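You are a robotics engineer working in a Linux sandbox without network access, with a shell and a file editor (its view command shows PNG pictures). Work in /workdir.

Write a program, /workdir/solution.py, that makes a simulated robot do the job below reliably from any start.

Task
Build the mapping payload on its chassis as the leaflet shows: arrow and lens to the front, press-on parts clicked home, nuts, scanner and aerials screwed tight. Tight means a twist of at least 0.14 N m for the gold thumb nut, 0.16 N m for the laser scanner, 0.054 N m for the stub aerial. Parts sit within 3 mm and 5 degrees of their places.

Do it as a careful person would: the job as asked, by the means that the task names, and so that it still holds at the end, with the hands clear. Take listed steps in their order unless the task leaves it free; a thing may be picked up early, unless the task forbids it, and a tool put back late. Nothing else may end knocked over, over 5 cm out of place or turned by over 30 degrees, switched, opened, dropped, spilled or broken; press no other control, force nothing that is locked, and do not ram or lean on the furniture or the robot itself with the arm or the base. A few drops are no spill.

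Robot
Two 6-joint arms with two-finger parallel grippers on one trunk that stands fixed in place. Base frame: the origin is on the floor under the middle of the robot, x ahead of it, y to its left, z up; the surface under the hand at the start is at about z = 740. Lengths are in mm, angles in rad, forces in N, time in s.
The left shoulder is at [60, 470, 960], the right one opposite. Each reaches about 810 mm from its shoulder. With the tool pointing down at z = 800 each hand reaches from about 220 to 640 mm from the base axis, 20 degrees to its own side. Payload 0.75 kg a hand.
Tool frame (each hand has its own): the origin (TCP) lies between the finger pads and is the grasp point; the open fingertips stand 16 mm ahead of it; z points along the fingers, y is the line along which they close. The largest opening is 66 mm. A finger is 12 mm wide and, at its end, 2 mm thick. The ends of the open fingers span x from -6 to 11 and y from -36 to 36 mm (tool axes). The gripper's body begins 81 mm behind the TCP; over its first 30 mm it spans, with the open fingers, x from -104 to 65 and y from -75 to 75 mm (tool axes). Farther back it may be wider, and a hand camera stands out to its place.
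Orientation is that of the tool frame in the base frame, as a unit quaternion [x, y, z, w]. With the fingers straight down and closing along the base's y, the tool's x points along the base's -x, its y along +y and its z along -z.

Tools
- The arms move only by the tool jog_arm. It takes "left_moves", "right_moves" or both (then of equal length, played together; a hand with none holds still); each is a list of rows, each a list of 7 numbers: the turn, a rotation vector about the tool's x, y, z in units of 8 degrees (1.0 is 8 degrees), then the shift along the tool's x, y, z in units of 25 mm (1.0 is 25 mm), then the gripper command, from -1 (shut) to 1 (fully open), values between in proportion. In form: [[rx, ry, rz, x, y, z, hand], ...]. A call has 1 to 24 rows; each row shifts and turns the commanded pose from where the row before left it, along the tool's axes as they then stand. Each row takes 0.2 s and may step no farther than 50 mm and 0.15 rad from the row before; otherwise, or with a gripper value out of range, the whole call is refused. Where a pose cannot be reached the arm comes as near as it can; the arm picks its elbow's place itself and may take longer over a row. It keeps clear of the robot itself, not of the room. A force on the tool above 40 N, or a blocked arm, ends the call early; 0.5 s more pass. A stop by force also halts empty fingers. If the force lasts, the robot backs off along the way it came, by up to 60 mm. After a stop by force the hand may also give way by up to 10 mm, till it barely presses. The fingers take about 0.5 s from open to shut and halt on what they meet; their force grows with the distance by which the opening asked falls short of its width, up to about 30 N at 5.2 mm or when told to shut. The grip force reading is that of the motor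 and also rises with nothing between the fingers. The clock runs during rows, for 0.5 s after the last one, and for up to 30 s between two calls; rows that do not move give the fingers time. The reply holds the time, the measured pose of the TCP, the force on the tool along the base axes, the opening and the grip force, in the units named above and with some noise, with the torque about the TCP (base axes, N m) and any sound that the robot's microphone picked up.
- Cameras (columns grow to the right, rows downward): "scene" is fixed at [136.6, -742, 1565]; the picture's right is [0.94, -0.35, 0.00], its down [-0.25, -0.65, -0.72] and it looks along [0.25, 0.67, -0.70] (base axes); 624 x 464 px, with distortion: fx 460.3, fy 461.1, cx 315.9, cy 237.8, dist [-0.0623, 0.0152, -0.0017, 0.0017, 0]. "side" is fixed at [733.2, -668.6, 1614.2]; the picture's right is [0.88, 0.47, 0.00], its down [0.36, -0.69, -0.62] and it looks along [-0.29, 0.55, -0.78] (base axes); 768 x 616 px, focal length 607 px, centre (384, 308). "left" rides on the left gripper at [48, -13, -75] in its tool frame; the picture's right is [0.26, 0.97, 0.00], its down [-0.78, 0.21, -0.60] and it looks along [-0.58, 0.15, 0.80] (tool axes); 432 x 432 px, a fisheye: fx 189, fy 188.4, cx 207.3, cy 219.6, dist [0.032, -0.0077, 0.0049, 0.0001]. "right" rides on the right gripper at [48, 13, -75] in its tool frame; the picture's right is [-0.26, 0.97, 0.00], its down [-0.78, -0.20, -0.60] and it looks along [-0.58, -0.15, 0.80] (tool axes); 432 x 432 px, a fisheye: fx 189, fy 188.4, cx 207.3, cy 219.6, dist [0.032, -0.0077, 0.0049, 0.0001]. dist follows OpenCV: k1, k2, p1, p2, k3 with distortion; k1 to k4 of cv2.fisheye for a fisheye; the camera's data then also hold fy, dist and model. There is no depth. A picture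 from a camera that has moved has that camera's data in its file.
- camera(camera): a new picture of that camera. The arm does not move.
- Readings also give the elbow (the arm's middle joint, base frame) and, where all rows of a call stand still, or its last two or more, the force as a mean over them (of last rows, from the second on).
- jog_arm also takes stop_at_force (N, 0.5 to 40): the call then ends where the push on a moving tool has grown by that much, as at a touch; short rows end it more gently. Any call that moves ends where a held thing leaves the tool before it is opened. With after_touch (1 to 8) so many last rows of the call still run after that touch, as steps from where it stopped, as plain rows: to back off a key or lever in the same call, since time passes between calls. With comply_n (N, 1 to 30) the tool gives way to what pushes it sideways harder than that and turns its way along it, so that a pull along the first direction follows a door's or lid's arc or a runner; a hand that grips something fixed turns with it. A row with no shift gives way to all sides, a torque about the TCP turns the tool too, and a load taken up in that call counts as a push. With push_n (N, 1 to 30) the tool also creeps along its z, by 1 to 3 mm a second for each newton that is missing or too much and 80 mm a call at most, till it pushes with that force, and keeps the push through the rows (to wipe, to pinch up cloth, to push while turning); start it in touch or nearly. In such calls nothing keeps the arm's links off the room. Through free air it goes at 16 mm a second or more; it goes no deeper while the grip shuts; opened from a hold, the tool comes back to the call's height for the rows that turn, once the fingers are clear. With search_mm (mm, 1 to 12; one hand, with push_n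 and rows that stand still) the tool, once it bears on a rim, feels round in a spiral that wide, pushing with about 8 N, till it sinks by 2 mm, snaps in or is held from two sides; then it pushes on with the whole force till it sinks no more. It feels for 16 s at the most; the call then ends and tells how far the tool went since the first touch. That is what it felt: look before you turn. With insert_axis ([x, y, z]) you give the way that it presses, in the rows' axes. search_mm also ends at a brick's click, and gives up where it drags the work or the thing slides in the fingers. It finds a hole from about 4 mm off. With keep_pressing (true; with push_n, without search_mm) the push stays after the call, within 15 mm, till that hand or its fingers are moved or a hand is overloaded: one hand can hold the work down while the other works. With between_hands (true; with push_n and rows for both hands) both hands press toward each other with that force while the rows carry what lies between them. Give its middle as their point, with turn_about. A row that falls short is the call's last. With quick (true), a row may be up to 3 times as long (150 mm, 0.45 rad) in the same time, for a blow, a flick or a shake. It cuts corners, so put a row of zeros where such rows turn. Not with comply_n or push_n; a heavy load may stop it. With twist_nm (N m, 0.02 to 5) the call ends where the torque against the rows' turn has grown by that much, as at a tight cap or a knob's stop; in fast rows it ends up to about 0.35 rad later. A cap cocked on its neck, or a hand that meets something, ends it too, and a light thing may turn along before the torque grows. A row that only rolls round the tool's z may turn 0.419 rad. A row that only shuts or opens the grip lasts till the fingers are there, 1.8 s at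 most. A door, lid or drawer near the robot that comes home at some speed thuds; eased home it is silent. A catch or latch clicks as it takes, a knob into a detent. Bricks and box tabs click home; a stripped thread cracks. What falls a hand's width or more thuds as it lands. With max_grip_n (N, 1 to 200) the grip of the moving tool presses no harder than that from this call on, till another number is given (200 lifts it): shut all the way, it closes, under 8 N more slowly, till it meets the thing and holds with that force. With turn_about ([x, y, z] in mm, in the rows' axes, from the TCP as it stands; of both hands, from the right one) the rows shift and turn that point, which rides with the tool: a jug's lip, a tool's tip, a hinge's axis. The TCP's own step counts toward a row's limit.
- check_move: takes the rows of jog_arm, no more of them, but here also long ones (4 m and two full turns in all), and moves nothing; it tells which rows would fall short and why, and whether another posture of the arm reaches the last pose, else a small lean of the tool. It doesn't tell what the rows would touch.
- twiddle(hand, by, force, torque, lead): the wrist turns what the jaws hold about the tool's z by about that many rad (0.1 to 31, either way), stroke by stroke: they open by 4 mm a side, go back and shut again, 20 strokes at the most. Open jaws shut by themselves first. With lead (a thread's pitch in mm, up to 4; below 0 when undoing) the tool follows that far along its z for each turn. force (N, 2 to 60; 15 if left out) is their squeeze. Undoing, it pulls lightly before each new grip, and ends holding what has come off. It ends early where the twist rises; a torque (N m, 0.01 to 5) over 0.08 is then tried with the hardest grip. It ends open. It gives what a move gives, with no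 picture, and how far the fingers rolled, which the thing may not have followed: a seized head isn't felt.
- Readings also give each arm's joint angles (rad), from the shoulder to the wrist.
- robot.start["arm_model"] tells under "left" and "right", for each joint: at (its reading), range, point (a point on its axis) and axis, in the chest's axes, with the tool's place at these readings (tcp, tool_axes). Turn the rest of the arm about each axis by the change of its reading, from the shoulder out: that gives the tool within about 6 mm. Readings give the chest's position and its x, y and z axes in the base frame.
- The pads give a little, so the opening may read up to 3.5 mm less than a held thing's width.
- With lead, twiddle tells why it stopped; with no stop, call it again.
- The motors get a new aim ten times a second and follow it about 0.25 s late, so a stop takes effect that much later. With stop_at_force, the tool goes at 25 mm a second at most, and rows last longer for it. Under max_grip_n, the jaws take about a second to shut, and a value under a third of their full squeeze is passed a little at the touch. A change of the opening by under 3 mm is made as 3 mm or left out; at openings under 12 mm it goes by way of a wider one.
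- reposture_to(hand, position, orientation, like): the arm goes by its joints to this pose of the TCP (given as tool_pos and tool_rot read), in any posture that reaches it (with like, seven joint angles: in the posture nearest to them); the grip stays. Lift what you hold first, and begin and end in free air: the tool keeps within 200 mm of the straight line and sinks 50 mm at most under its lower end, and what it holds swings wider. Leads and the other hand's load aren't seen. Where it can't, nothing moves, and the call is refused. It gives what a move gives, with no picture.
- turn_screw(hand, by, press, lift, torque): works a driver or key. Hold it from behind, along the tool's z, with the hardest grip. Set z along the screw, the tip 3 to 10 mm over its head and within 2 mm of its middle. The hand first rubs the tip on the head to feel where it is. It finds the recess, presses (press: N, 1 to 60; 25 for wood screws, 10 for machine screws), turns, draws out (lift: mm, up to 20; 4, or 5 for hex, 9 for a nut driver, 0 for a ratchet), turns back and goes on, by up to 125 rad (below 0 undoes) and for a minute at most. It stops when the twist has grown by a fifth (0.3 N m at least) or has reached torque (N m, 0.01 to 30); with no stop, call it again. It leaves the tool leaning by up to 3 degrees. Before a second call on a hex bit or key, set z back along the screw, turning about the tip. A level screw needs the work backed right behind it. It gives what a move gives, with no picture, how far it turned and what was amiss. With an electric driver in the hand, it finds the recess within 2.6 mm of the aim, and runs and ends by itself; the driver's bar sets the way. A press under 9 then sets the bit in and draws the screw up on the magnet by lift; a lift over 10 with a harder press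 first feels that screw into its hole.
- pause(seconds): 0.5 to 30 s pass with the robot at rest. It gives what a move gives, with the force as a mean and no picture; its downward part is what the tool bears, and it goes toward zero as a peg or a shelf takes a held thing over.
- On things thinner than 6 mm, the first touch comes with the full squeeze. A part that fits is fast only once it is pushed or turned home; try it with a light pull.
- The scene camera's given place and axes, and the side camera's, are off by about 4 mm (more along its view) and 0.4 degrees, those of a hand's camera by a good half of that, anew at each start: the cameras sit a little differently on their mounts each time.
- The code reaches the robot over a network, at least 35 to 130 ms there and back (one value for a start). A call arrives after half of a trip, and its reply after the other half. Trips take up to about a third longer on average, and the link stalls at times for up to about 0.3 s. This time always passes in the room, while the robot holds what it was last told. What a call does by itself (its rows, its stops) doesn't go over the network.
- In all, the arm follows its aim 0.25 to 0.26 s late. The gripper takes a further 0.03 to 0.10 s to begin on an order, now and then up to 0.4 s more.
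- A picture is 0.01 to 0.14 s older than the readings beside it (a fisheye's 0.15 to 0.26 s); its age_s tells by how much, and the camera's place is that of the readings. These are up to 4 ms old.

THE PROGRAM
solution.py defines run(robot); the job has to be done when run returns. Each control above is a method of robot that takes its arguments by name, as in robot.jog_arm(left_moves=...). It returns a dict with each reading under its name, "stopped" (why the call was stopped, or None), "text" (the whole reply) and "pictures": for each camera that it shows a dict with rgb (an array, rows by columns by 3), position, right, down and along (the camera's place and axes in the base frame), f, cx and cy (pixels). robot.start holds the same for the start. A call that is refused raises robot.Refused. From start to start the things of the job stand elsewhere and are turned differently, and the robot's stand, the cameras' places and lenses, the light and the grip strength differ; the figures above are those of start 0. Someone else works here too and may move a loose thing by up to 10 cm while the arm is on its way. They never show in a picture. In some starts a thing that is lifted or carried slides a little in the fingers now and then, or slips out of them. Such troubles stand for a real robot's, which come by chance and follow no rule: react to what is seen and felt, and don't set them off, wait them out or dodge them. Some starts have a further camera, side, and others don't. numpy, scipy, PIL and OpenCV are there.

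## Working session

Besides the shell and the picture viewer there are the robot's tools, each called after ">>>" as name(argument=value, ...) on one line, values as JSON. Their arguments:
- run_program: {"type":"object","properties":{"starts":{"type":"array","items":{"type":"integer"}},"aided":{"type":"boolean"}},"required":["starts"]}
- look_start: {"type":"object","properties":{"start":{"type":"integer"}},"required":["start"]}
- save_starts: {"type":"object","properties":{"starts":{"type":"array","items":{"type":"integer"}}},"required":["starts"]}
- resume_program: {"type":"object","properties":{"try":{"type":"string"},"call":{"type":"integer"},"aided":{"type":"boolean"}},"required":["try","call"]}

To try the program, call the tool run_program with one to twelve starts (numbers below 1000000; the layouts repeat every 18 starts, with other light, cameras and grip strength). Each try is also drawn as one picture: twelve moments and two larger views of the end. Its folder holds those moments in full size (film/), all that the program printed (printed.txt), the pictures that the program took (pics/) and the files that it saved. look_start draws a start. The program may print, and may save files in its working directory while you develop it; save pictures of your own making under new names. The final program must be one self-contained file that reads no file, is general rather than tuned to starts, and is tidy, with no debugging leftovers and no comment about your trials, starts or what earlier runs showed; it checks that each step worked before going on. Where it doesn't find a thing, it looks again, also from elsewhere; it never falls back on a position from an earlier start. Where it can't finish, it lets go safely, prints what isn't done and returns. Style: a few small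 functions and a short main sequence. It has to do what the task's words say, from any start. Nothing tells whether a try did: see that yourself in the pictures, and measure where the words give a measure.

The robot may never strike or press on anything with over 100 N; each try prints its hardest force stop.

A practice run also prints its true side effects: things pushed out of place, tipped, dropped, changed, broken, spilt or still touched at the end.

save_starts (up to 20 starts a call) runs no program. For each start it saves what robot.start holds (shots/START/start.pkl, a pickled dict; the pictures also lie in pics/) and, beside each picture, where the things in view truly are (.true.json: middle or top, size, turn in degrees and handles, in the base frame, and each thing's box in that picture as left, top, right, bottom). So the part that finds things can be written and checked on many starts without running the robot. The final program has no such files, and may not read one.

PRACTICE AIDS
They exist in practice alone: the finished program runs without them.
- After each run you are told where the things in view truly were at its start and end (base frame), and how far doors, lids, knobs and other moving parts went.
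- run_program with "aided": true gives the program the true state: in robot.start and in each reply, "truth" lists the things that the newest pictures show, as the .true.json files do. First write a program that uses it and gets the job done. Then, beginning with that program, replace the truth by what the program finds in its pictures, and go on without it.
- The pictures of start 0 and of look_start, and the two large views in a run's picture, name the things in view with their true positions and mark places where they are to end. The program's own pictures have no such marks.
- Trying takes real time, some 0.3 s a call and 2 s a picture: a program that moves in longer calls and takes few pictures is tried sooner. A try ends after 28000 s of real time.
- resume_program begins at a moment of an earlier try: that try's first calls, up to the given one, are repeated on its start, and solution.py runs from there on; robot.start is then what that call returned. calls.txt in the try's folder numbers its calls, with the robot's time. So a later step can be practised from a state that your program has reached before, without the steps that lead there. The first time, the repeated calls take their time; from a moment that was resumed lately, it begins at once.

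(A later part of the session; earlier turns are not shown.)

```bash
cd /workdir && ls && wc -l src/* harness.py e4.py && cat runs/020_start6/notes.txt | tail -80 && cat runs/020_start6/printed.txt | tail -20
```

```text
a1.py
a2.py
a3.py
an0.py
base0.py
build.py
dev.py
dims
dims_mount_left.npy
dims_mount_right.npy
e1.py
e2.py
e3.py
e4.py
e5.py
fitall.py
g1.py
g2.py
g3.py
g4.py
g5.py
g6.py
g7.py
geo.py
handm.py
harness.py
k1.pkl
k1.py
k2.py
leaf.py
leaf2.py
pics
plot.py
pm.py
runs
shots
show.py
show1.py
solution.py
src
start0
t1.py
t2.py
t3.py
t4.py
t5.py
t6.py
v
  202 src/a_geometry.py
  137 src/b_parts.py
  177 src/c_camera.py
  145 src/d_arm.py
  225 src/e_world.py
  211 src/g_plan.py
   97 src/h_skills.py
  129 src/i_handle.py
   63 harness.py
   40 e4.py
 1426 total
24 62s left [  44.66   -1.67   -4.64 -122.57   37.53   -8.03] [-0.86 -0.75 -2.81]
43 107s right [ 16.46   2.52   0.86 -56.34  11.37 -31.94] [ 1.53 -0.34 -1.04]
43 107s CHECKPOINT step0 call 43
43 107s PLAN damper 2.11 left True [ 0.49  0.09 -0.87] [ 0.   -0.87 -0.5 ] [-0.    0.5  -0.87]
55 127s take damper left miss [-0.17 -0.9   1.02] gap 11.60 of 16
57 129s held 0.49 [ 0.12 -0.34  0.26  0.53 -0.74 -0.48] gap 11.60
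57 129s CHECKPOINT held0 call 57
60 137s look 0.48 0.54 [-0.07 -0.37  0.53 -0.12  0.71 -0.2 ] gap 11.60
62 138s look 0.41 0.54 [-0.06  0.02  0.1  -0.22  0.41 -0.11] gap 11.60
67 144s probe [0. 0.] [-0.94 -0.56  2.29 -0.3   0.15 -0.16] [-5.15  0.48  6.23]
68 145s press 6 [-0.9  -0.91  1.46 -0.72  0.11 -0.2 ] [-5.12  2.05 11.18] [] 
69 147s press 9 [-0.68 -0.93  1.27 -0.83  0.22 -0.4 ] [-6.09  3.07 15.33] [] 
70 148s press 12 [-0.57 -1.07  0.13 -0.7   0.22 -0.33] [-2.52  0.03 16.58] ['snap'] 
75 152s built True 0.54 0.59 [ 0.29  0.03  0.2  -0.11  0.1   0.01]
75 152s CHECKPOINT step1 call 75
75 152s PLAN damper 1.37 left True [-0.02  0.5  -0.87] [ 0.   -0.87 -0.5 ] [-0.    0.5  -0.87]
87 169s take damper left miss [ 0.41 -0.67  1.43] gap 11.60 of 16
89 171s held 0.48 [ 0.44 -0.3   0.15  1.36 -1.35 -2.31] gap 11.20
89 171s CHECKPOINT held1 call 89
92 178s look 0.45 0.55 [ 0.06 -0.31  0.73 -0.07  0.39  0.28] gap 11.20
94 180s look 0.44 0.54 [-0.08  0.66  0.26 -0.43 -0.14  0.88] gap 13.90
99 186s probe [0. 0.] [ 1.38 -0.62  5.72 -0.16 -0.2   0.15] [-6.07  4.99 10.81]
108 196s probe [-1.1  1.9] [-0.74  1.43  5.83 -0.38  0.12  0.06] [-6.83  4.04 11.4 ]
115 204s probe [ 1.1 -1.9] [-0.63 -3.06  1.17  0.02  0.27 -0.01] [-5.02  1.72  6.82]
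116 206s press 6 [ 0.28 -3.59  0.84 -0.19  0.17  0.06] [-5.37  4.35 12.58] [] 
117 207s press 9 [ 0.28 -3.75  0.69 -0.26  0.3   0.06] [-5.24  4.49 16.58] [] 
118 209s press 12 [-0.24 -3.5  -0.23 -0.22  0.39 -0.05] [-3.9   4.4  20.14] ['snap'] 
123 213s built True 0.54 0.59 [ 0.   -0.05  0.25 -0.08  0.01 -0.  ]
123 213s CHECKPOINT step2 call 123
123 213s PLAN damper inf left True [ 0.7   0.1  -0.71] [0.71 0.   0.71] [ 0.71  0.   -0.71]
123 213s CHECKPOINT end call 123
```

```bash
cd /workdir && cat runs/020_start15/notes.txt | tail -80 && cat runs/020_start15/printed.txt | tail -20
```

```text
24 61s left [  5.12   1.52  -2.11  -2.7   23.49 -37.71] [-0.8   1.01 -0.48]
42 105s right [ 4.02  2.58 -1.42 -0.26 15.09  4.52] [-0.14 -0.42  1.26]
42 105s CHECKPOINT step0 call 42
42 105s PLAN damper 2.78 left True [-0.42  0.05 -0.91] [ 0.   -0.91 -0.42] [ 0.    0.42 -0.91]
50 118s take damper left miss [ 0.15 -0.13  0.43] gap 11.80 of 16
52 120s held 0.56 [-0.29 -0.7   0.05  0.56  0.01 -0.51] gap 11.50
52 120s CHECKPOINT held0 call 52
55 129s look 0.39 0.54 [ 1.69 -0.72 -1.03 -0.04 -1.74 -0.53] gap 11.50
57 131s look 0.33 0.54 [ 0.05  0.19 -0.3   0.44 -0.07 -0.65] gap 14.10
64 138s probe [0. 0.] [ 0.96 -0.43  4.69 -0.14 -0.04 -0.09] [-6.43  4.36 10.18]
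69 144s probe [-1.1  1.9] [-0.49  1.05  3.77 -0.2  -0.25 -0.09] [-4.18  0.14  6.87]
71 146s sink [ 0.03  0.75  0.51 -0.01 -0.1  -0.04] [-5.21  4.01  7.89]
72 147s press 6 [ 0.53  0.28  0.15 -0.03  0.01  0.17] [-6.87  5.44 12.86] [] 
73 149s press 9 [ 0.39  0.32 -0.86  0.07  0.07  0.09] [-8.71  7.63 18.78] ['snap'] 
78 153s built True 0.55 0.54 [ 0.51  0.05  0.32 -0.15  0.13 -0.  ]
78 153s CHECKPOINT step1 call 78
78 153s PLAN damper 1.48 left True [-0.33  0.37 -0.87] [ 0.   -0.87 -0.5 ] [ 0.    0.5  -0.87]
86 165s take damper left miss [-0.4   0.32  0.09] gap 11.30 of 16
88 167s held 0.40 [-1.11 -0.28 -0.46  0.1   0.8  -0.27] gap 11.30
88 167s CHECKPOINT held1 call 88
91 174s look 0.45 0.54 [-0.15 -0.36  0.8   0.38  0.73 -0.57] gap 11.30
93 176s look 0.48 0.55 [-0.32  0.18  0.51  0.64  0.02 -0.66] gap 13.90
102 187s probe [0. 0.] [ 0.38 -0.4   5.39 -0.32  0.34 -0.12] [-6.37  5.02 10.61]
111 197s probe [-1.1  1.9] [-0.07  1.29  5.44 -0.13 -0.25 -0.07] [-4.98  4.13 10.64]
116 202s probe [ 1.1 -1.9] [ 0.02 -2.88  2.31 -0.24  0.2  -0.07] [-3.63 -0.32  5.8 ]
117 204s press 6 [ 0.18 -3.05  2.25 -0.25  0.33  0.01] [-4.95  4.38 12.47] [] 
118 205s press 9 [ 0.38 -3.29  2.1  -0.57  0.47 -0.08] [-4.64  4.35 16.5 ] [] 
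119 207s press 12 [ 0.42 -3.27  1.94 -0.55  0.58 -0.07] [-7.86  7.15 21.73] [] 
120 208s press 15 [ 0.36 -3.37  1.82 -0.46  0.85 -0.07] [-6.56  6.26 24.44] [] 
121 209s press 18 [ 0.36 -3.41  1.79 -0.54  0.53 -0.18] [-3.83  6.02 28.72] [] 
122 211s press 21 [ 0.39 -3.39  1.7  -0.61  0.86  0.09] [-3.71  6.06 32.74] [] 
123 212s press 24 [ 0.54 -3.42  1.56 -0.63  0.91  0.19] [-5.23  7.62 37.35] [] 
128 217s built False 0.55 0.53 [ 0.11 -0.22  1.36 -0.05 -0.01 -0.  ]
128 217s CHECKPOINT end call 128
```

```bash
cd /workdir && cat src/a_geometry.py src/b_parts.py
```

```text
import collections
import functools
import itertools

import cv2
import numpy as np
from scipy.spatial import ConvexHull, cKDTree
from scipy.spatial.transform import Rotation

cv2.setNumThreads(1)

# ----------------------------------------------------------------------------
# Rigid motions: poses are 4 x 4 matrices in mm, small motions are (shift, turn)
# ----------------------------------------------------------------------------

UP = np.array([0.0, 0.0, 1.0])
TABLE_Z = 740.0


def shift(x=0.0, y=0.0, z=0.0):
    pose = np.eye(4)
    pose[:3, 3] = x, y, z
    return pose


def turn(axis, degrees):
    i, j = {"x": (1, 2), "y": (2, 0), "z": (0, 1)}[axis]
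    pose = np.eye(4)
    pose[i, i] = pose[j, j] = np.cos(np.radians(degrees))
    pose[j, i] = np.sin(np.radians(degrees))
    pose[i, j] = -pose[j, i]
    return pose


def inverse(pose):
    out = np.eye(4)
    out[:3, :3] = pose[:3, :3].T
    out[:3, 3] = -pose[:3, 3] @ pose[:3, :3]
    return out


def carry(pose, points):
    return np.asarray(points) @ pose[:3, :3].T + pose[:3, 3]


def motion(step):
    pose = shift(*step[:3])
    pose[:3, :3] = cv2.Rodrigues(np.array(step[3:], float))[0]
    return pose


def nudged(pose, step):
    """The pose shifted, and turned about its own origin, along the base axes."""
    out = motion(step)
    out[:3, :3] = out[:3, :3] @ pose[:3, :3]
    out[:3, 3] += pose[:3, 3]
    return out


def difference(start, end):
    """The step that nudges start into end."""
    spin = Rotation.from_matrix(end[:3, :3] @ start[:3, :3].T).as_rotvec()
    return np.r_[end[:3, 3] - start[:3, 3], spin]


def norm(vectors):
    return np.linalg.norm(vectors, axis=-1)


def unit(vectors):
    return vectors / (norm(vectors)[..., None] + 1e-12)


def heading(vector):
    return np.degrees(np.arctan2(vector[1], vector[0]))


def wrapped(degrees, period=360.0):
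    return (degrees + period / 2) % period - period / 2


# ----------------------------------------------------------------------------
# Shapes: every thing is a union of convex solids
# ----------------------------------------------------------------------------

class Solid:
    """The convex hull of some points, with a paint (red, green, blue, gloss)."""

    def __init__(self, points, paint):
        self.points, self.paint = np.array(points, float), np.array(paint, float)
        hull = ConvexHull(self.points)
        _, first, face = np.unique(hull.equations.round(4) + 0.0, axis=0, return_index=True, return_inverse=True)
        self.planes = hull.equations[first]
        i, k = np.nonzero(face[:, None] < face[hull.neighbors])
        self.edges = np.stack([hull.simplices[i, (k + 1) % 3], hull.simplices[i, (k + 2) % 3]], 1)
        self.sides = hull.equations[np.stack([i, hull.neighbors[i, k]], 1), :3]
        self.centre = (self.points.min(0) + self.points.max(0)) / 2
        self.radius = norm(self.points - self.centre).max()

    def at(self, pose):
        return Solid(carry(pose, self.points), self.paint)


def span(size):
    return size if isinstance(size, tuple) else (-size / 2, size / 2)


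def box(x, y, z, paint):
    """Each measure is a (from, to) pair, or a length about zero."""
    return Solid(list(itertools.product(span(x), span(y), span(z))), paint)


def ring(radius, count, x=0.0, y=0.0):
    angles = np.arange(count) * 2 * np.pi / count
    return np.c_[x + radius * np.cos(angles), y + radius * np.sin(angles)]


def lathe(profile, paint, x=0.0, y=0.0, count=20):
    """A solid of revolution about z from (radius, height) pairs."""
    return Solid([(*p, z) for radius, z in profile for p in ring(radius, count, x, y)], paint)


def rod(diameter, z, paint, x=0.0, y=0.0, count=16):
    return lathe([(diameter / 2, z[0]), (diameter / 2, z[1])], paint, x, y, count)


def ball(diameter, z, paint):
    angles = np.radians(np.arange(-80, 81, 20))
    return lathe([(0.503 * diameter * np.cos(a), z + 0.503 * diameter * np.sin(a)) for a in angles], paint)


def mark(outline, z, paint):
    """A flat convex figure printed on a level face."""
    return Solid([(*p, z + 0.05) for p in outline] + [(*np.mean(outline, 0), z - 0.5)], paint)


def oblong(x, y):
    return list(itertools.product(span(x), span(y)))


class Shape:
    def __init__(self, *groups):
        self.solids = [s for group in groups for s in (group if isinstance(group, list) else [group])]
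        self.points = np.vstack([s.points for s in self.solids])
        starts = np.cumsum([0] + [len(s.points) for s in self.solids])
        self.edges = np.vstack([s.edges + start for s, start in zip(self.solids, starts)])
        self.sides = np.vstack([s.sides for s in self.solids])
        self.owner = np.concatenate([[i] * len(s.edges) for i, s in enumerate(self.solids)])
        self.sharp = (self.sides[:, 0] * self.sides[:, 1]).sum(1) < 0.77
        self.centres = np.array([s.centre for s in self.solids])
        self.radii = np.array([s.radius for s in self.solids])
        self.paints = np.array([s.paint for s in self.solids])
        self.low, self.high = self.points.min(0), self.points.max(0)
        self.centre = (self.low + self.high) / 2
        self.radius = norm(self.points - self.centre).max()

    def distance(self, points):
        """About how far each point lies outside the shape; below zero inside."""
        found = np.full(len(points), 50.0)
        near = norm(points[:, None] - self.centres) < self.radii + 15
        for i in np.flatnonzero(near.any(0)):
            planes = self.solids[i].planes
            found[near[:, i]] = np.minimum(found[near[:, i]], (points[near[:, i]] @ planes[:, :3].T + planes[:, 3]).max(1))
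        return found

    def skin(self):
        """Points a few mm apart along the edges."""
        a, b = self.points[self.edges[:, 0]], self.points[self.edges[:, 1]]
        points = np.vstack([np.linspace(p, q, int(norm(p - q) / 3) + 2) for p, q in zip(a, b)])
        outermost = np.argsort(-norm(points - self.centre))
        return points[outermost[np.unique((points[outermost] / 2.5).round(), axis=0, return_index=True)[1]]]

    def cast(self, eye, rays):
        """For each ray from eye: the distance to the first face, its solid and its normal."""
        depth, solid, normal = np.full(len(rays), np.inf), np.full(len(rays), -1), np.zeros((len(rays), 3))
        offsets = self.centres - eye
        reach = (offsets ** 2).sum(1) - self.radii ** 2
        passes = rays @ offsets.T > np.where(reach > 0, np.sqrt(np.abs(reach)), -np.inf)
        for i in np.flatnonzero(passes.any(0)):
            chosen, planes = np.flatnonzero(passes[:, i]), self.solids[i].planes
            rate = rays[chosen] @ planes[:, :3].T + 1e-12
            cross = -(planes[:, :3] @ eye + planes[:, 3]) / rate
            entries = np.where(rate < 0, cross, -np.inf)
            face, entry = entries.argmax(1), entries.max(1)
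            hit = (entry > 0) & (entry < np.where(rate > 0, cross, np.inf).min(1)) & (entry < depth[chosen])
            chosen = chosen[hit]
            depth[chosen], solid[chosen], normal[chosen] = entry[hit], i, planes[face[hit], :3]
        return depth, solid, normal

    def outline(self, eye, spacing):
        """Points on the creases and rims that face eye, spacing rad apart: their edges and places on them."""
        a, b = self.points[self.edges[:, 0]], self.points[self.edges[:, 1]]
        facing = np.einsum("ijk,ik->ij", self.sides, eye - a) > 0
        shown = np.flatnonzero((facing[:, 0] != facing[:, 1]) | (facing[:, 0] & self.sharp))
        lengths = norm(unit(a[shown] - eye) - unit(b[shown] - eye)) / spacing
        ends = np.cumsum(lengths)
        ticks = np.arange(0.5, ends[-1])
        index = np.searchsorted(ends, ticks)
        return shown[index], (ends[index] - ticks) / lengths[index]


# ----------------------------------------------------------------------------
# The things of the job. A part's frame lies in the middle of its underside and
# is square to the chassis once the part is built in; the front is -x.
# ----------------------------------------------------------------------------

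TABLE, ANYTHING = (150, 185, 160, 0.2), (120, 120, 120, 1.0)
GREY, STEEL, BLACK, HOLE = (112, 115, 110, 0.35), (150, 152, 150, 0.6), (42, 45, 42, 0.4), (25, 25, 22, 0.5)
WHITE, GOLD, YELLOW, BEIGE = (215, 222, 210, 0.2), (150, 130, 55, 0.45), (190, 165, 80, 0.3), (200, 200, 165, 0.25)
RED, WINE, ORANGE, WOOD = (165, 50, 46, 0.3), (105, 24, 22, 0.5), (205, 120, 75, 0.25), (125, 108, 68, 0.25)
BLUE, NAVY, LAMINATE, SLATE = (52, 88, 165, 0.25), (55, 68, 80, 0.3), (48, 72, 55, 0.4), (80, 84, 81, 0.35)

PLATE_Z = 26.0
DAMPER_PINS = [(x, y) for y in (96, -96) for x in (19, -19)]
POSTS = [(-56, 112, 34), (-56, -112, 62)]
AERIAL_STUDS = [(58, 62), (58, -62)]
DECK_STUDS = (56, -56)


def pocket(x, y, size, lengths, z, wall, paint):
    """Four walls round an opening of the given size."""
    sides = [box((size[0] / 2, size[0] / 2 + wall), lengths[1], z, paint).at(turn("z", a)) for a in (0, 180)]
    ends = [box(lengths[0], (size[1] / 2, size[1] / 2 + wall), z, paint).at(turn("z", a)) for a in (0, 180)]
    return [solid.at(shift(x, y)) for solid in sides + ends]


def chassis_shape():
    fittings = (
        [rod(4.4, (0, 5.8), STEEL, x, y, 10) for x, y in DAMPER_PINS]
        + [rod(d, z, GOLD, x, y, 12) for x, y in AERIAL_STUDS for d, z in ((11.7, (0, 3.7)), (6, (3.7, 11)))]
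        + [rod(7.5, (0, height), BLACK, x, y, 12) for x, y, height in POSTS]
        + [rod(3, (height, height + 4.5), STEEL, x, y, 8) for x, y, height in POSTS]
        + pocket(-54, 0, (12.8, 34.8), (12.8, 34.8), (0, 11.7), 3.1, RED)
        + [box((-68, 69), 243.4, (-3.5, 0), GREY)])
    return Shape([solid.at(shift(z=PLATE_Z)) for solid in fittings], box((-80, 79), 269.4, (0, 8), STEEL))


def deck_shape():
    return Shape(
        box(58, 212, (0, 3), STEEL), [rod(4.6, (3, 61.6), STEEL, 0, y, 10) for y in DECK_STUDS],
        pocket(0, 0, (46, 71.2), (31.8, 21), (3, 7.6), 2.8, BLACK), mark(oblong((14, 19), 50), 3, YELLOW),
        pocket(0, 79, (23, 20.8), (17.9, 16.5), (3, 7.5), 2.5, ORANGE),
        pocket(0, -78, (25, 23), (19.8, 17.9), (3, 7.5), 2.5, WHITE),
        [mark(ring(3.9, 12, x, y), 3, ANYTHING) for x, y in DAMPER_PINS])


def board_shape():
    return Shape(
        box(45, 70, (0, 6.4), LAMINATE), box(23.8, 23.8, (6.4, 9.3), WHITE),
        [box(28, (y - 5, y + 5), (6.4, 9.3), BLACK) for y in (26, -26)], [rod(3.1, (9.3, 16), STEEL, 0, y, 8) for y in (26, -26)],
        [mark(oblong((x - 2, x + 2), (y - 3, y + 3)), 7.7, BEIGE) for x in (18, -18) for y in (-30, -10, 10, 30)])


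def sink_shape():
    tabs = [box((20.4, 22.8), (y - 3, y + 3), (2.4, 17.3), WINE).at(turn("z", a)) for y in (15, -15) for a in (0, 90, 180, 270)]
    return Shape(box(45.6, 62, (0, 2.4), WINE), box(39.3, 39.5, (2.4, 13.3), WINE), tabs,
                 [mark(ring(2.2, 10, 0, y), 2.4, ANYTHING) for y in (26, -26)])


def camera_shape():
    forward = shift(-12, 0, 18) @ turn("y", -90)
    return Shape(box(23.6, 21, (0, 29.6), WHITE), [rod(d, z, BLACK).at(forward) for d, z in ((17, (0, 9)), (18.3, (9, 16.1)))])


def sensor_shape():
    arrow = [mark([(-8.4, 0), (0.2, 6), (0.2, -6)], 19.5, WHITE), mark(oblong((0.2, 7.4), 4.4), 19.5, WHITE)]
    return Shape(box(21.5, 19.6, (0, 19.5), ORANGE), arrow)


def bridge_shape():
    return Shape(box(47.8, 132, (42.2, 45.5), NAVY), rod(9.4, (45.5, 53), STEEL),
                 [rod(14.3, (0, 42.2), NAVY, 0, y) for y in DECK_STUDS], [mark(ring(2.9, 10, 0, y), 45.5, HOLE) for y in DECK_STUDS])


SHAPES = {
    "chassis": chassis_shape(), "deck": deck_shape(), "board": board_shape(), "heat sink": sink_shape(),
    "camera": camera_shape(), "motion sensor": sensor_shape(), "bridge": bridge_shape(),
    "damper": Shape(rod(13.4, (0, 3.2), BLUE), ball(16, 8, BLUE), rod(13.4, (12.7, 16), BLUE), rod(6.5, (16, 21.2), BLUE, count=12),
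                    mark(ring(2.5, 10), 0, HOLE).at(turn("x", 180))),
    "fan": Shape(box(39.6, 39.6, (0, 9.8), BLACK), mark(ring(6.8, 16), 10.3, WHITE)),
    "nut": Shape(rod(20, (3.1, 12.3), GOLD, count=24), rod(11, (0, 3.1), GOLD), mark(ring(2.6, 10), 12.3, HOLE)),
    "scanner": Shape(rod(56, (0, 18.3), STEEL, count=36), rod(51.4, (18.3, 41.4), HOLE, count=36),
                     lathe([(27.4, 41.4), (27.4, 48.1), (24.9, 51)], SLATE, count=36)),
    "marker": Shape(ball(16, 13, (190, 195, 185, 0.25)), rod(9, (0, 6), BLACK)),
    "drive": Shape(box(11, 33.6, (0, 43.7), RED), mark(oblong((21.3, 36.7), 27.5), 5.5, WHITE).at(turn("y", -90))),
    "aerial": Shape(rod(13.5, (0, 9.2), GOLD, count=12), lathe([(6.65, 9.2), (6.65, 38.6), (5.2, 41)], BLACK, count=12),
                    lathe([(5.2, 41), (4.15, 75.4), (2.6, 77)], BLACK, count=12)),
}

# The turn about z after which a part looks the same again; 0 for round ones.
SYMMETRY = {"damper": 0, "nut": 0, "scanner": 0, "marker": 0, "aerial": 0, "fan": 90, "board": 180, "heat sink": 180, "bridge": 180}

# Parts that come lying on their side: their pose over a spot of the table.
LYING = {
    "damper": shift(-8, 0, 8) @ turn("y", 90),
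    "camera": shift(0, -15, 11) @ turn("x", -90),
    "drive": shift(-22, 0, 6) @ turn("y", 90),
}

# The hand, in its tool frame.
TIP = np.array([4.0, 0.0, 16.0])
MOUNT = {side: shift(47.65, 12.6 * sign, -74.65) for side, sign in (("left", -1), ("right", 1))}
MOUNT["left"][:3, :3] = Rotation.from_matrix([[0.2562, -0.7755, -0.577], [0.9666, 0.2055, 0.153], [0, -0.597, 0.8023]]).as_matrix()
MOUNT["right"][:3, :3] = MOUNT["left"][:3, :3] * [[-1, 1, 1], [1, -1, -1], [-1, 1, 1]]


def finger_piece(outline, y):
    """A piece of a finger from its outline in x and z; the finger tapers toward its tip."""
    return Solid([(x, np.sign(y) * (abs(y) + np.interp(z, (-55, -38.2, 16), face)), z) for x, z in outline
                  for face in ((6.7, 5, -0.34), (24.4, 22.4, 0.8))], BLACK)


@functools.lru_cache(None)
def fingers_shape(gap):
    """The fingers as a camera sees them."""
    knuckle = [(21.9 + 6.9 * np.cos(a), -50.3 + 6.9 * np.sin(a)) for a in np.radians(np.arange(-90, 46, 22.5))]
    outlines = [
        [(-0.4, 16), (9.2, 16), (2.2, 1.2), (-11, -38.2), (-20.6, -38.2)],
        [(-11, -38.2), (-20.6, -38.2), (-26.9, -55.2), (-16.7, -55.2)],
        [(-0.4, 16), (9.2, 16), (20.2, -38.2), (10, -38.2), (2.2, 1.2)],
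        [(20.2, -38.2), (10, -38.2), (14.2, -46.2)] + knuckle,
        oblong((-17.3, 22.1), (-79.6, -55.2))]
    return Shape([finger_piece(outline, y) for outline in outlines for y in (gap / 2 + 1e-3, -gap / 2 - 1e-3)],
                 box((-25, 17.4), 150, (-98, -76.2), BLACK))


@functools.lru_cache(None)
def hand_shape(side, gap):
    """All the room that a hand takes up."""
    outlines = [[(-1, 16), (9.5, 16), (20.5, -38.2), (-21, -38.2)], [(20.5, -38.2), (-21, -38.2), (30, -50), (-28, -55), (25, -76), (-20, -76)]]
    camera = [(20, -84), (20, -98), (38, -76), (56, -68), (68, -82), (52, -97)]
    bracket = [(-104, -97), (-112, -124), (-70, -142), (-30, -132), (-30, -110)]
    return Shape([finger_piece(outline, y) for outline in outlines for y in (gap / 2 + 1e-3, -gap / 2 - 1e-3)],
                 box((-24, 24), 152, (-100, -74), BLACK), rod(80, (-225, -128), BLACK, count=8),
                 Solid([(x, MOUNT[side][1, 3] + y, z) for x, z in camera for y in (-12, 12)], BLACK),
                 Solid([(x, y, z) for x, z in bracket for y in (-23, 23)], BLACK))
```

```bash
cd /workdir && cat src/c_camera.py src/d_arm.py
```

```text
# ----------------------------------------------------------------------------
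# Pictures, and how the edges of known shapes are found in them
# ----------------------------------------------------------------------------

class Picture:
    def __init__(self, data):
        self.pose = shift(*data["position"])
        self.pose[:3, :3] = Rotation.from_matrix(np.c_[data["right"], data["down"], data["along"]]).as_matrix()
        self.focal = np.array([data["f"], data.get("fy", data["f"])], float)
        self.middle = np.array([data["cx"], data["cy"]], float)
        self.dist = np.array(data.get("dist", [0] * 5), float)
        self.fisheye = data.get("model") == "fisheye"
        self.rgb = self.balanced(np.asarray(data["rgb"], np.float32))
        self.smooth = cv2.GaussianBlur(self.rgb, (0, 0), 0.6)

    def slopes(self):
        """The colour steps of broad edges, to the right and downward."""
        return np.gradient(5.5 * cv2.GaussianBlur(self.rgb, (0, 0), 2), axis=(1, 0))

    @staticmethod
    def balanced(rgb):
        """The picture scaled so that the table has its usual green."""
        coarse = cv2.resize(rgb, None, fx=0.25, fy=0.25, interpolation=cv2.INTER_AREA).reshape(-1, 3)
        coarse = coarse[coarse[:, 1] > 50]
        green = (2 * coarse[:, 1] - coarse[:, 0] - coarse[:, 2]) / coarse[:, 1] if len(coarse) else np.zeros(0)
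        if len(green) < 50 or np.percentile(green, 97) < 0.08:
            return rgb
        table = np.median(coarse[green > 0.7 * np.percentile(green, 97)], 0)
        return rgb * (np.array(TABLE[:3]) / table).astype(np.float32)

    def project(self, points):
        """Pixels of points given in the base frame."""
        x, y, z = np.moveaxis((points - self.pose[:3, 3]) @ self.pose[:3, :3], -1, 0)
        if self.fisheye:
            radius = np.hypot(x, y) + 1e-9
            angle = np.arctan2(radius, z)
            scale = angle * np.polyval([*self.dist[::-1], 1], angle ** 2) / radius
            return np.stack([x * scale, y * scale], -1) * self.focal + self.middle
        z = np.maximum(z, 0.5 * np.hypot(x, y) + 1e-6)
        return self.distorted(x / z, y / z) * self.focal + self.middle

    def distorted(self, x, y):
        k1, k2, p1, p2, k3 = self.dist
        r2 = x * x + y * y
        gain = np.polyval([k3, k2, k1, 1], r2)
        return np.stack([x * gain + 2 * p1 * x * y + p2 * (r2 + 2 * x * x),
                         y * gain + 2 * p2 * x * y + p1 * (r2 + 2 * y * y)], -1)

    def rays(self, pixels):
        """Unit directions of pixels in the base frame."""
        seen = (np.asarray(pixels, float) - self.middle) / self.focal
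        if self.fisheye:
            radius = angle = norm(seen) + 1e-9
            for _ in range(6):
                angle = radius / np.polyval([*self.dist[::-1], 1], angle ** 2)
            local = np.concatenate([seen * (np.sin(angle) / radius)[..., None], np.cos(angle)[..., None]], -1)
        else:
            ideal = seen.copy()
            for _ in range(6):
                ideal += seen - self.distorted(ideal[..., 0], ideal[..., 1])
            local = unit(np.concatenate([ideal, np.ones_like(ideal[..., :1])], -1))
        return local @ self.pose[:3, :3].T

    def shows(self, pixels, margin=3):
        size = np.array(self.rgb.shape[1::-1]) - 1
        inside = ((pixels > margin) & (pixels < size - margin)).all(-1)
        return inside & (norm(pixels - self.middle) < 216 - margin) if self.fisheye else inside

    def colours(self, pixels, image=None):
        """Colours at pixels given as an array of rows by columns by 2."""
        image = self.smooth if image is None else image
        return cv2.remap(image, pixels.astype(np.float32), None, cv2.INTER_LINEAR, borderMode=cv2.BORDER_REPLICATE)


def cast(scene, eye, rays):
    """What rays meet among (shape, pose) pairs: distance, index in scene (-1: table), solid, normal, paint."""
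    depth, thing, solid = np.full(len(rays), np.inf), np.full(len(rays), -1), np.full(len(rays), -1)
    normal, paint = np.tile(UP, (len(rays), 1)), np.tile(np.array(TABLE, float), (len(rays), 1))
    spot = eye + rays * ((TABLE_Z - eye[2]) / np.minimum(rays[:, 2:], -1e-3))
    paint[(spot[:, 0] > 900) | (spot[:, 0] < 170) | (np.abs(spot[:, 1]) > 640)] = ANYTHING
    for i, (shape, pose) in enumerate(scene):
        offset = carry(pose, shape.centre) - eye
        reach = offset @ offset - shape.radius ** 2
        chosen = np.flatnonzero(rays @ offset > (np.sqrt(reach) if reach > 0 else -np.inf))
        if len(chosen):
            found, index, face = shape.cast(carry(inverse(pose), eye), rays[chosen] @ pose[:3, :3])
            hit = found < depth[chosen]
            chosen = chosen[hit]
            depth[chosen], thing[chosen], solid[chosen] = found[hit], i, index[hit]
            normal[chosen], paint[chosen] = face[hit] @ pose[:3, :3].T, shape.paints[index[hit]]
    return depth, thing, solid, normal, paint


def lit(paint, normal):
    """The colour that a paint takes on a face under light from above."""
    return paint[..., :3] * (0.68 + 0.32 * normal[..., 2:])


class Edges:
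    """The edges that one thing of a scene should show in a picture."""

    def __init__(self, picture, scene, index, most=350):
        shape, pose = scene[index]
        self.picture, eye, pixel = picture, picture.pose[:3, 3], 1 / picture.focal[0]
        edge, along = shape.outline(carry(inverse(pose), eye), 1.5 * pixel)
        a, b = shape.points[shape.edges[edge, 0]], shape.points[shape.edges[edge, 1]]
        self.edge, self.along, self.points, self.tangents = edge, along, a + (b - a) * along[:, None], unit(b - a)
        self.keep(picture.shows(picture.project(carry(pose, self.points))))
        self.keep(thinned(len(self.points), 3 * most))
        sight = carry(pose, self.points) - eye
        across = unit(np.cross(self.tangents @ pose[:3, :3].T, sight)) * 0.35 * pixel
        rays = unit(np.vstack([unit(sight) + across, unit(sight) - across]))
        depth, thing, solid, normal, paint = (x.reshape(2, -1, *x.shape[1:]) for x in cast(scene, eye, rays))
        slack = 2 + 4 * pixel * norm(sight)
        own = (thing == index) & (solid == shape.owner[self.edge]) & (np.abs(depth - norm(sight)) < slack)
        alike = (paint[0] == paint[1]).all(1) & ((normal[0] * normal[1]).sum(1) > 0.85)
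        self.sides = lit(paint, normal).swapaxes(0, 1)
        self.gloss = paint[..., 3].T * np.where(thing >= 0, 1.3 - 0.3 * normal[..., 2], 1).T
        self.keep(own.any(0) & (depth > norm(sight) - slack).all(0) & ~alike)
        self.keep(thinned(len(self.points), most))

    def keep(self, chosen):
        for name, value in vars(self).items():
            if isinstance(value, np.ndarray):
                setattr(self, name, value[chosen])

    def placed(self, pose):
        """Base points, pixels, normals in the picture, and pixels across the edge for each mm of shift."""
        points, eye = carry(pose, self.points), self.picture.pose[:3, 3]
        tangents = self.tangents @ pose[:3, :3].T
        across = unit(np.cross(tangents, points - eye))
        pixels, ahead, aside = self.picture.project(points + 0.1 * np.stack([0 * across, tangents, across]))
        normals = unit((ahead - pixels)[:, ::-1] * [1, -1])
        gain = ((aside - pixels) * normals).sum(1, keepdims=True) * 10
        return points, pixels, normals * np.sign(gain), across * np.abs(gain)

    def likeness(self, steps):
        """How well colour steps (points by anything by 3) suit the paints on the two sides, from 0 to 1."""
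        spread = self.sides * self.gloss[..., None]
        expected = self.sides[:, 0] - self.sides[:, 1]
        floor = 6 + 0.1 * norm(expected) + 60 * (self.gloss.max(1) >= 1)
        metric = np.linalg.inv(spread.swapaxes(1, 2) @ spread + floor[:, None, None] ** 2 * np.eye(3))
        pull = metric @ expected[..., None]
        square, mixed = ((steps @ metric) * steps).sum(-1), (steps @ pull)[..., 0]
        scale = np.clip(mixed / (square + 1e-9), 0.8, 2.5)
        misfit = scale ** 2 * square - 2 * scale * mixed + (expected * pull[..., 0]).sum(1, keepdims=True)
        power = (steps ** 2).sum(-1)
        return power / (power + 20 ** 2) / (1 + misfit / 5) ** 2

    def search(self, pixels, normals, reach):
        """Up to four edges of the picture near each point: their offsets in pixels and their likeness."""
        offsets = np.arange(-reach - 1, reach + 1.1, 0.5)
        line = pixels[:, None] + offsets[:, None] * normals[:, None]
        aside = 0.8 * normals[:, None, ::-1] * [1, -1]
        profile = sum(self.picture.colours(line + k * aside) for k in (-1, 0, 1)) / 3
        steps = 3 * (profile[:, 2:] - profile[:, :-2])
        size = norm(steps)
        before, here, after = size[:, :-2], size[:, 1:-1], size[:, 2:]
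        weight = self.likeness(steps[:, 1:-1]) * ((here > before) & (here >= after))
        place = offsets[2:-2] + 0.25 * (after - before) / np.maximum(2 * here - before - after, 1e-3)
        best = np.argsort(-weight / (1 + (offsets[2:-2] / reach) ** 2), 1)[:, :4]
        weight = np.take_along_axis(weight, best, 1)
        return np.where(weight > 0, np.take_along_axis(place, best, 1), 0), weight


def thinned(count, most):
    return np.linspace(0, count - 1, min(count, most)).astype(int)


def matched(places, weights, expected, width):
    """The likeliest offset of each edge point and the trust in it, given a spread of width pixels."""
    odds = weights * np.exp(-0.5 * ((places - expected[:, None]) / width) ** 2)
    total = odds.sum(1)
    return (odds * places).sum(1) / (total + 1e-12), total / (total + 0.25)


# ----------------------------------------------------------------------------
# The arms: six joints each, counted the same way on both sides
# ----------------------------------------------------------------------------

SHOULDER = {"left": np.array([60.0, 470.0, 960.0]), "right": np.array([60.0, -470.0, 960.0])}
UPPER_ARM, FOREARM, HAND = np.array([59.5, 0.0, 300.0]), 300.0, 199.8
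LINKS = [(0, 0, 0), (0, 0, 0), UPPER_ARM, (0, 0, FOREARM), (0, 0, 0), (0, 0, 0)]
AXES = "zyyzyz"
MASSES = [(1, 0.79, (20, 0, 206)), (2, 0.73, (0, 0, 187)), (5, 0.87, (-9, 0, 105))]
LOWEST = np.array([-2.0, -1.2, 0.47, -2.4, 0.2, -2.9])
HIGHEST = np.array([2.0, 1.17, 2.9, 2.4, 2.0, 2.9])
STIFFNESS = np.array([145.0, 160.0, 340.0, 55.0, 100.0, 10.0])


def frames(side, joints):
    """The frames of the six joints, then that of the tool."""
    out = [shift(*SHOULDER[side])]
    for link, axis, angle in zip(LINKS, AXES, np.degrees(joints)):
        out.append(out[-1] @ shift(*link) @ turn(axis, angle))
    return out[1:] + [out[-1] @ shift(z=HAND)]


def tool_pose(side, joints):
    return frames(side, joints)[-1]


def jacobian(side, joints, point):
    """The shift of a point on the tool, and its turn, for each joint's turn."""
    chain = frames(side, joints)
    axes = np.array([frame[:3, "xyz".index(axis)] for frame, axis in zip(chain, AXES)])
    return np.c_[np.cross(axes, point - np.array(chain)[:6, :3, 3]), axes].T


def weight_torques(side, joints):
    chain = frames(side, joints)
    return sum(-9.81e-3 * mass * jacobian(side, joints, carry(chain[link], centre))[2] * (np.arange(6) <= link)
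               for link, mass, centre in MASSES)


def solve(side, poses):
    """The joints, elbow up, for any number of tool poses; the arm is straight where it falls short."""
    x, y, z = np.moveaxis(poses[..., :3, 3] - HAND * poses[..., :3, 2] - SHOULDER[side], -1, 0)
    upper, crook = norm(UPPER_ARM), np.arctan2(UPPER_ARM[0], UPPER_ARM[2])
    bend = np.arccos(np.clip((x * x + y * y + z * z - upper ** 2 - FOREARM ** 2) / (2 * upper * FOREARM), -1, 1))
    waist = np.arctan2(y, x)
    rise = np.arctan2(np.hypot(x, y), z) - np.arctan2(FOREARM * np.sin(bend), upper + FOREARM * np.cos(bend))
    forearm = Rotation.from_euler("ZY", np.stack([waist, rise + bend], -1).reshape(-1, 2)).as_matrix()
    wrist = forearm.reshape(*x.shape, 3, 3).swapaxes(-1, -2) @ poses[..., :3, :3]
    return np.stack([waist, rise - crook, bend + crook, np.arctan2(wrist[..., 1, 2], wrist[..., 0, 2]),
                     np.arccos(np.clip(wrist[..., 2, 2], -1, 1)), np.arctan2(wrist[..., 2, 1], -wrist[..., 2, 0])], -1)


def leeway(joints):
    """How far the joints are from the nearest limit."""
    return np.minimum(joints - LOWEST, HIGHEST - joints).min(-1)


class Arm:
    """An arm as its motors read it. Its soft joints trail their aim; the lag is learnt and aimed off."""

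    def __init__(self, robot, side):
        self.robot, self.side, self.sounds = robot, side, []
        self.read(robot.start)
        self.opening = 66.0
        self.goal, self.way = self.joints.copy(), np.zeros(6)
        self.lag = np.c_[[0, 17, 5.3, 2, 1.5, 0], [2.5, 16.5, 6.2, 7, 4.5, 8]] / 1000
        self.aim = self.aimed(self.joints, self.way)
        self.anchor()
        self.lag_doubt = np.tile(np.diag([0.004, 0.002]) ** 2, (6, 1, 1))

    def read(self, reply):
        sign = 1 if self.side == "right" else -1
        steps = np.delete(reply[f"{self.side}_joint angles"], 2) * [sign, 1, 1, sign, 1, sign]
        tool = tool_pose(self.side, steps)
        slope = jacobian(self.side, steps, tool[:3, 3])[:3]
        miss = np.array(reply[f"{self.side}_tool_pos"]) - tool[:3, 3]
        self.joints = steps + slope.T @ np.linalg.solve(slope @ slope.T + 150 ** 2 * np.eye(3), miss)
        self.gap = reply[f"{self.side}_finger_gap"]
        self.force = np.array(reply.get(f"{self.side}_mean force", reply[f"{self.side}_force"]))
        self.torque = np.array(reply[f"{self.side}_ft_torque"])
        self.reply = reply
        self.sounds += [reply["heard"]] if reply.get("heard") else []

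    def send(self, aims, **options):
        """Aims the joints at each of aims in turn, a row each or more where the step is long."""
        rows, pose = [], tool_pose(self.side, self.aim)
        for aim in aims:
            whole = difference(pose, tool_pose(self.side, aim))
            count = int(max(norm(whole[:3]) / 42, norm(whole[3:]) / 0.13, np.abs(aim - self.aim).max() / 0.2)) + 1
            for joints in np.linspace(self.aim, aim, count + 1)[1:]:
                onward = tool_pose(self.side, joints)
                step = difference(np.eye(4), inverse(pose) @ onward)
                rows.append([*(step[3:] / np.radians(8)).tolist(), *(step[:3] / 25).tolist(), float(self.opening / 33 - 1)])
                pose = onward
            self.aim = np.array(aim)
        for first in range(0, len(rows), 24):
            self.read(self.robot.jog_arm(**{f"{self.side}_moves": rows[first:first + 24]}, **options))
            if self.reply["stopped"]:
                self.aim = self.joints.copy()
                break

    def aimed(self, joints, way):
        """The aim that brings the joints to rest there, each coming the given way."""
        return joints - self.lag[:, 0] + self.lag[:, 1] * way

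    def follow(self, path, pace=0.1, rest=1, free=True):
        """Leads the joints through free air along path, easing in and out, and learns from where they stop."""
        path = np.array([self.joints, *path])
        lengths = np.r_[0, np.cumsum(np.abs(np.diff(path, axis=0) * [1.5, 1.5, 1.2, 0.7, 0.8, 0.6]).max(1) + 1e-9)]
        marks = lengths[-1] * (1 - np.cos(np.linspace(0, np.pi, int(lengths[-1] / pace) + 3))) / 2
        points = np.stack([np.interp(marks, lengths, column) for column in path.T], 1)
        aims = []
        for before, point in zip(points, points[1:]):
            self.way = np.where(np.abs(point - before) > 1e-4, np.sign(point - before), self.way)
            aims.append(self.aimed(point, self.way))
        self.send(aims + aims[-1:] * rest)
        self.goal = path[-1]
        if np.abs(self.aim - self.joints).max() > 0.08:
            self.aim = self.aimed(self.joints, 0)
            self.anchor()
        elif free and not self.reply["stopped"]:
            self.learn(path[0], lengths[-1])

    def learn(self, start, travel):
        """Updates each joint's middle lag and its friction from where it came to rest."""
        for j, way in enumerate(self.way):
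            doubt, slope = self.lag_doubt[j], np.array([1, -way])
            doubt += np.diag([0.006, 0.002]) ** 2 * min(travel + 0.03, 1.0)
            miss = self.joints[j] - self.aim[j] - self.lag[j] @ slope
            if abs(self.joints[j] - start[j]) > 0.001:
                gain = doubt @ slope / (slope @ doubt @ slope + 0.002 ** 2)
                self.lag[j] += gain * miss
                doubt -= np.outer(gain, slope @ doubt)

    def grip(self, opening, **options):
        self.opening = float(np.clip(opening, 0, 66))
        self.send([self.aim] * 2, **options)



    def anchor(self):
        """Tells the arm its aim outright, which the rows only ever change by steps."""
        pose, sign = tool_pose(self.side, self.aim), 1 if self.side == "right" else -1
        self.read(self.robot.reposture_to(hand=self.side, position=pose[:3, 3].tolist(), orientation=Rotation.from_matrix(pose[:3, :3]).as_quat().tolist(),
                                          like=np.insert(self.aim * [sign, 1, 1, sign, 1, sign], 2, 0).tolist()))
```

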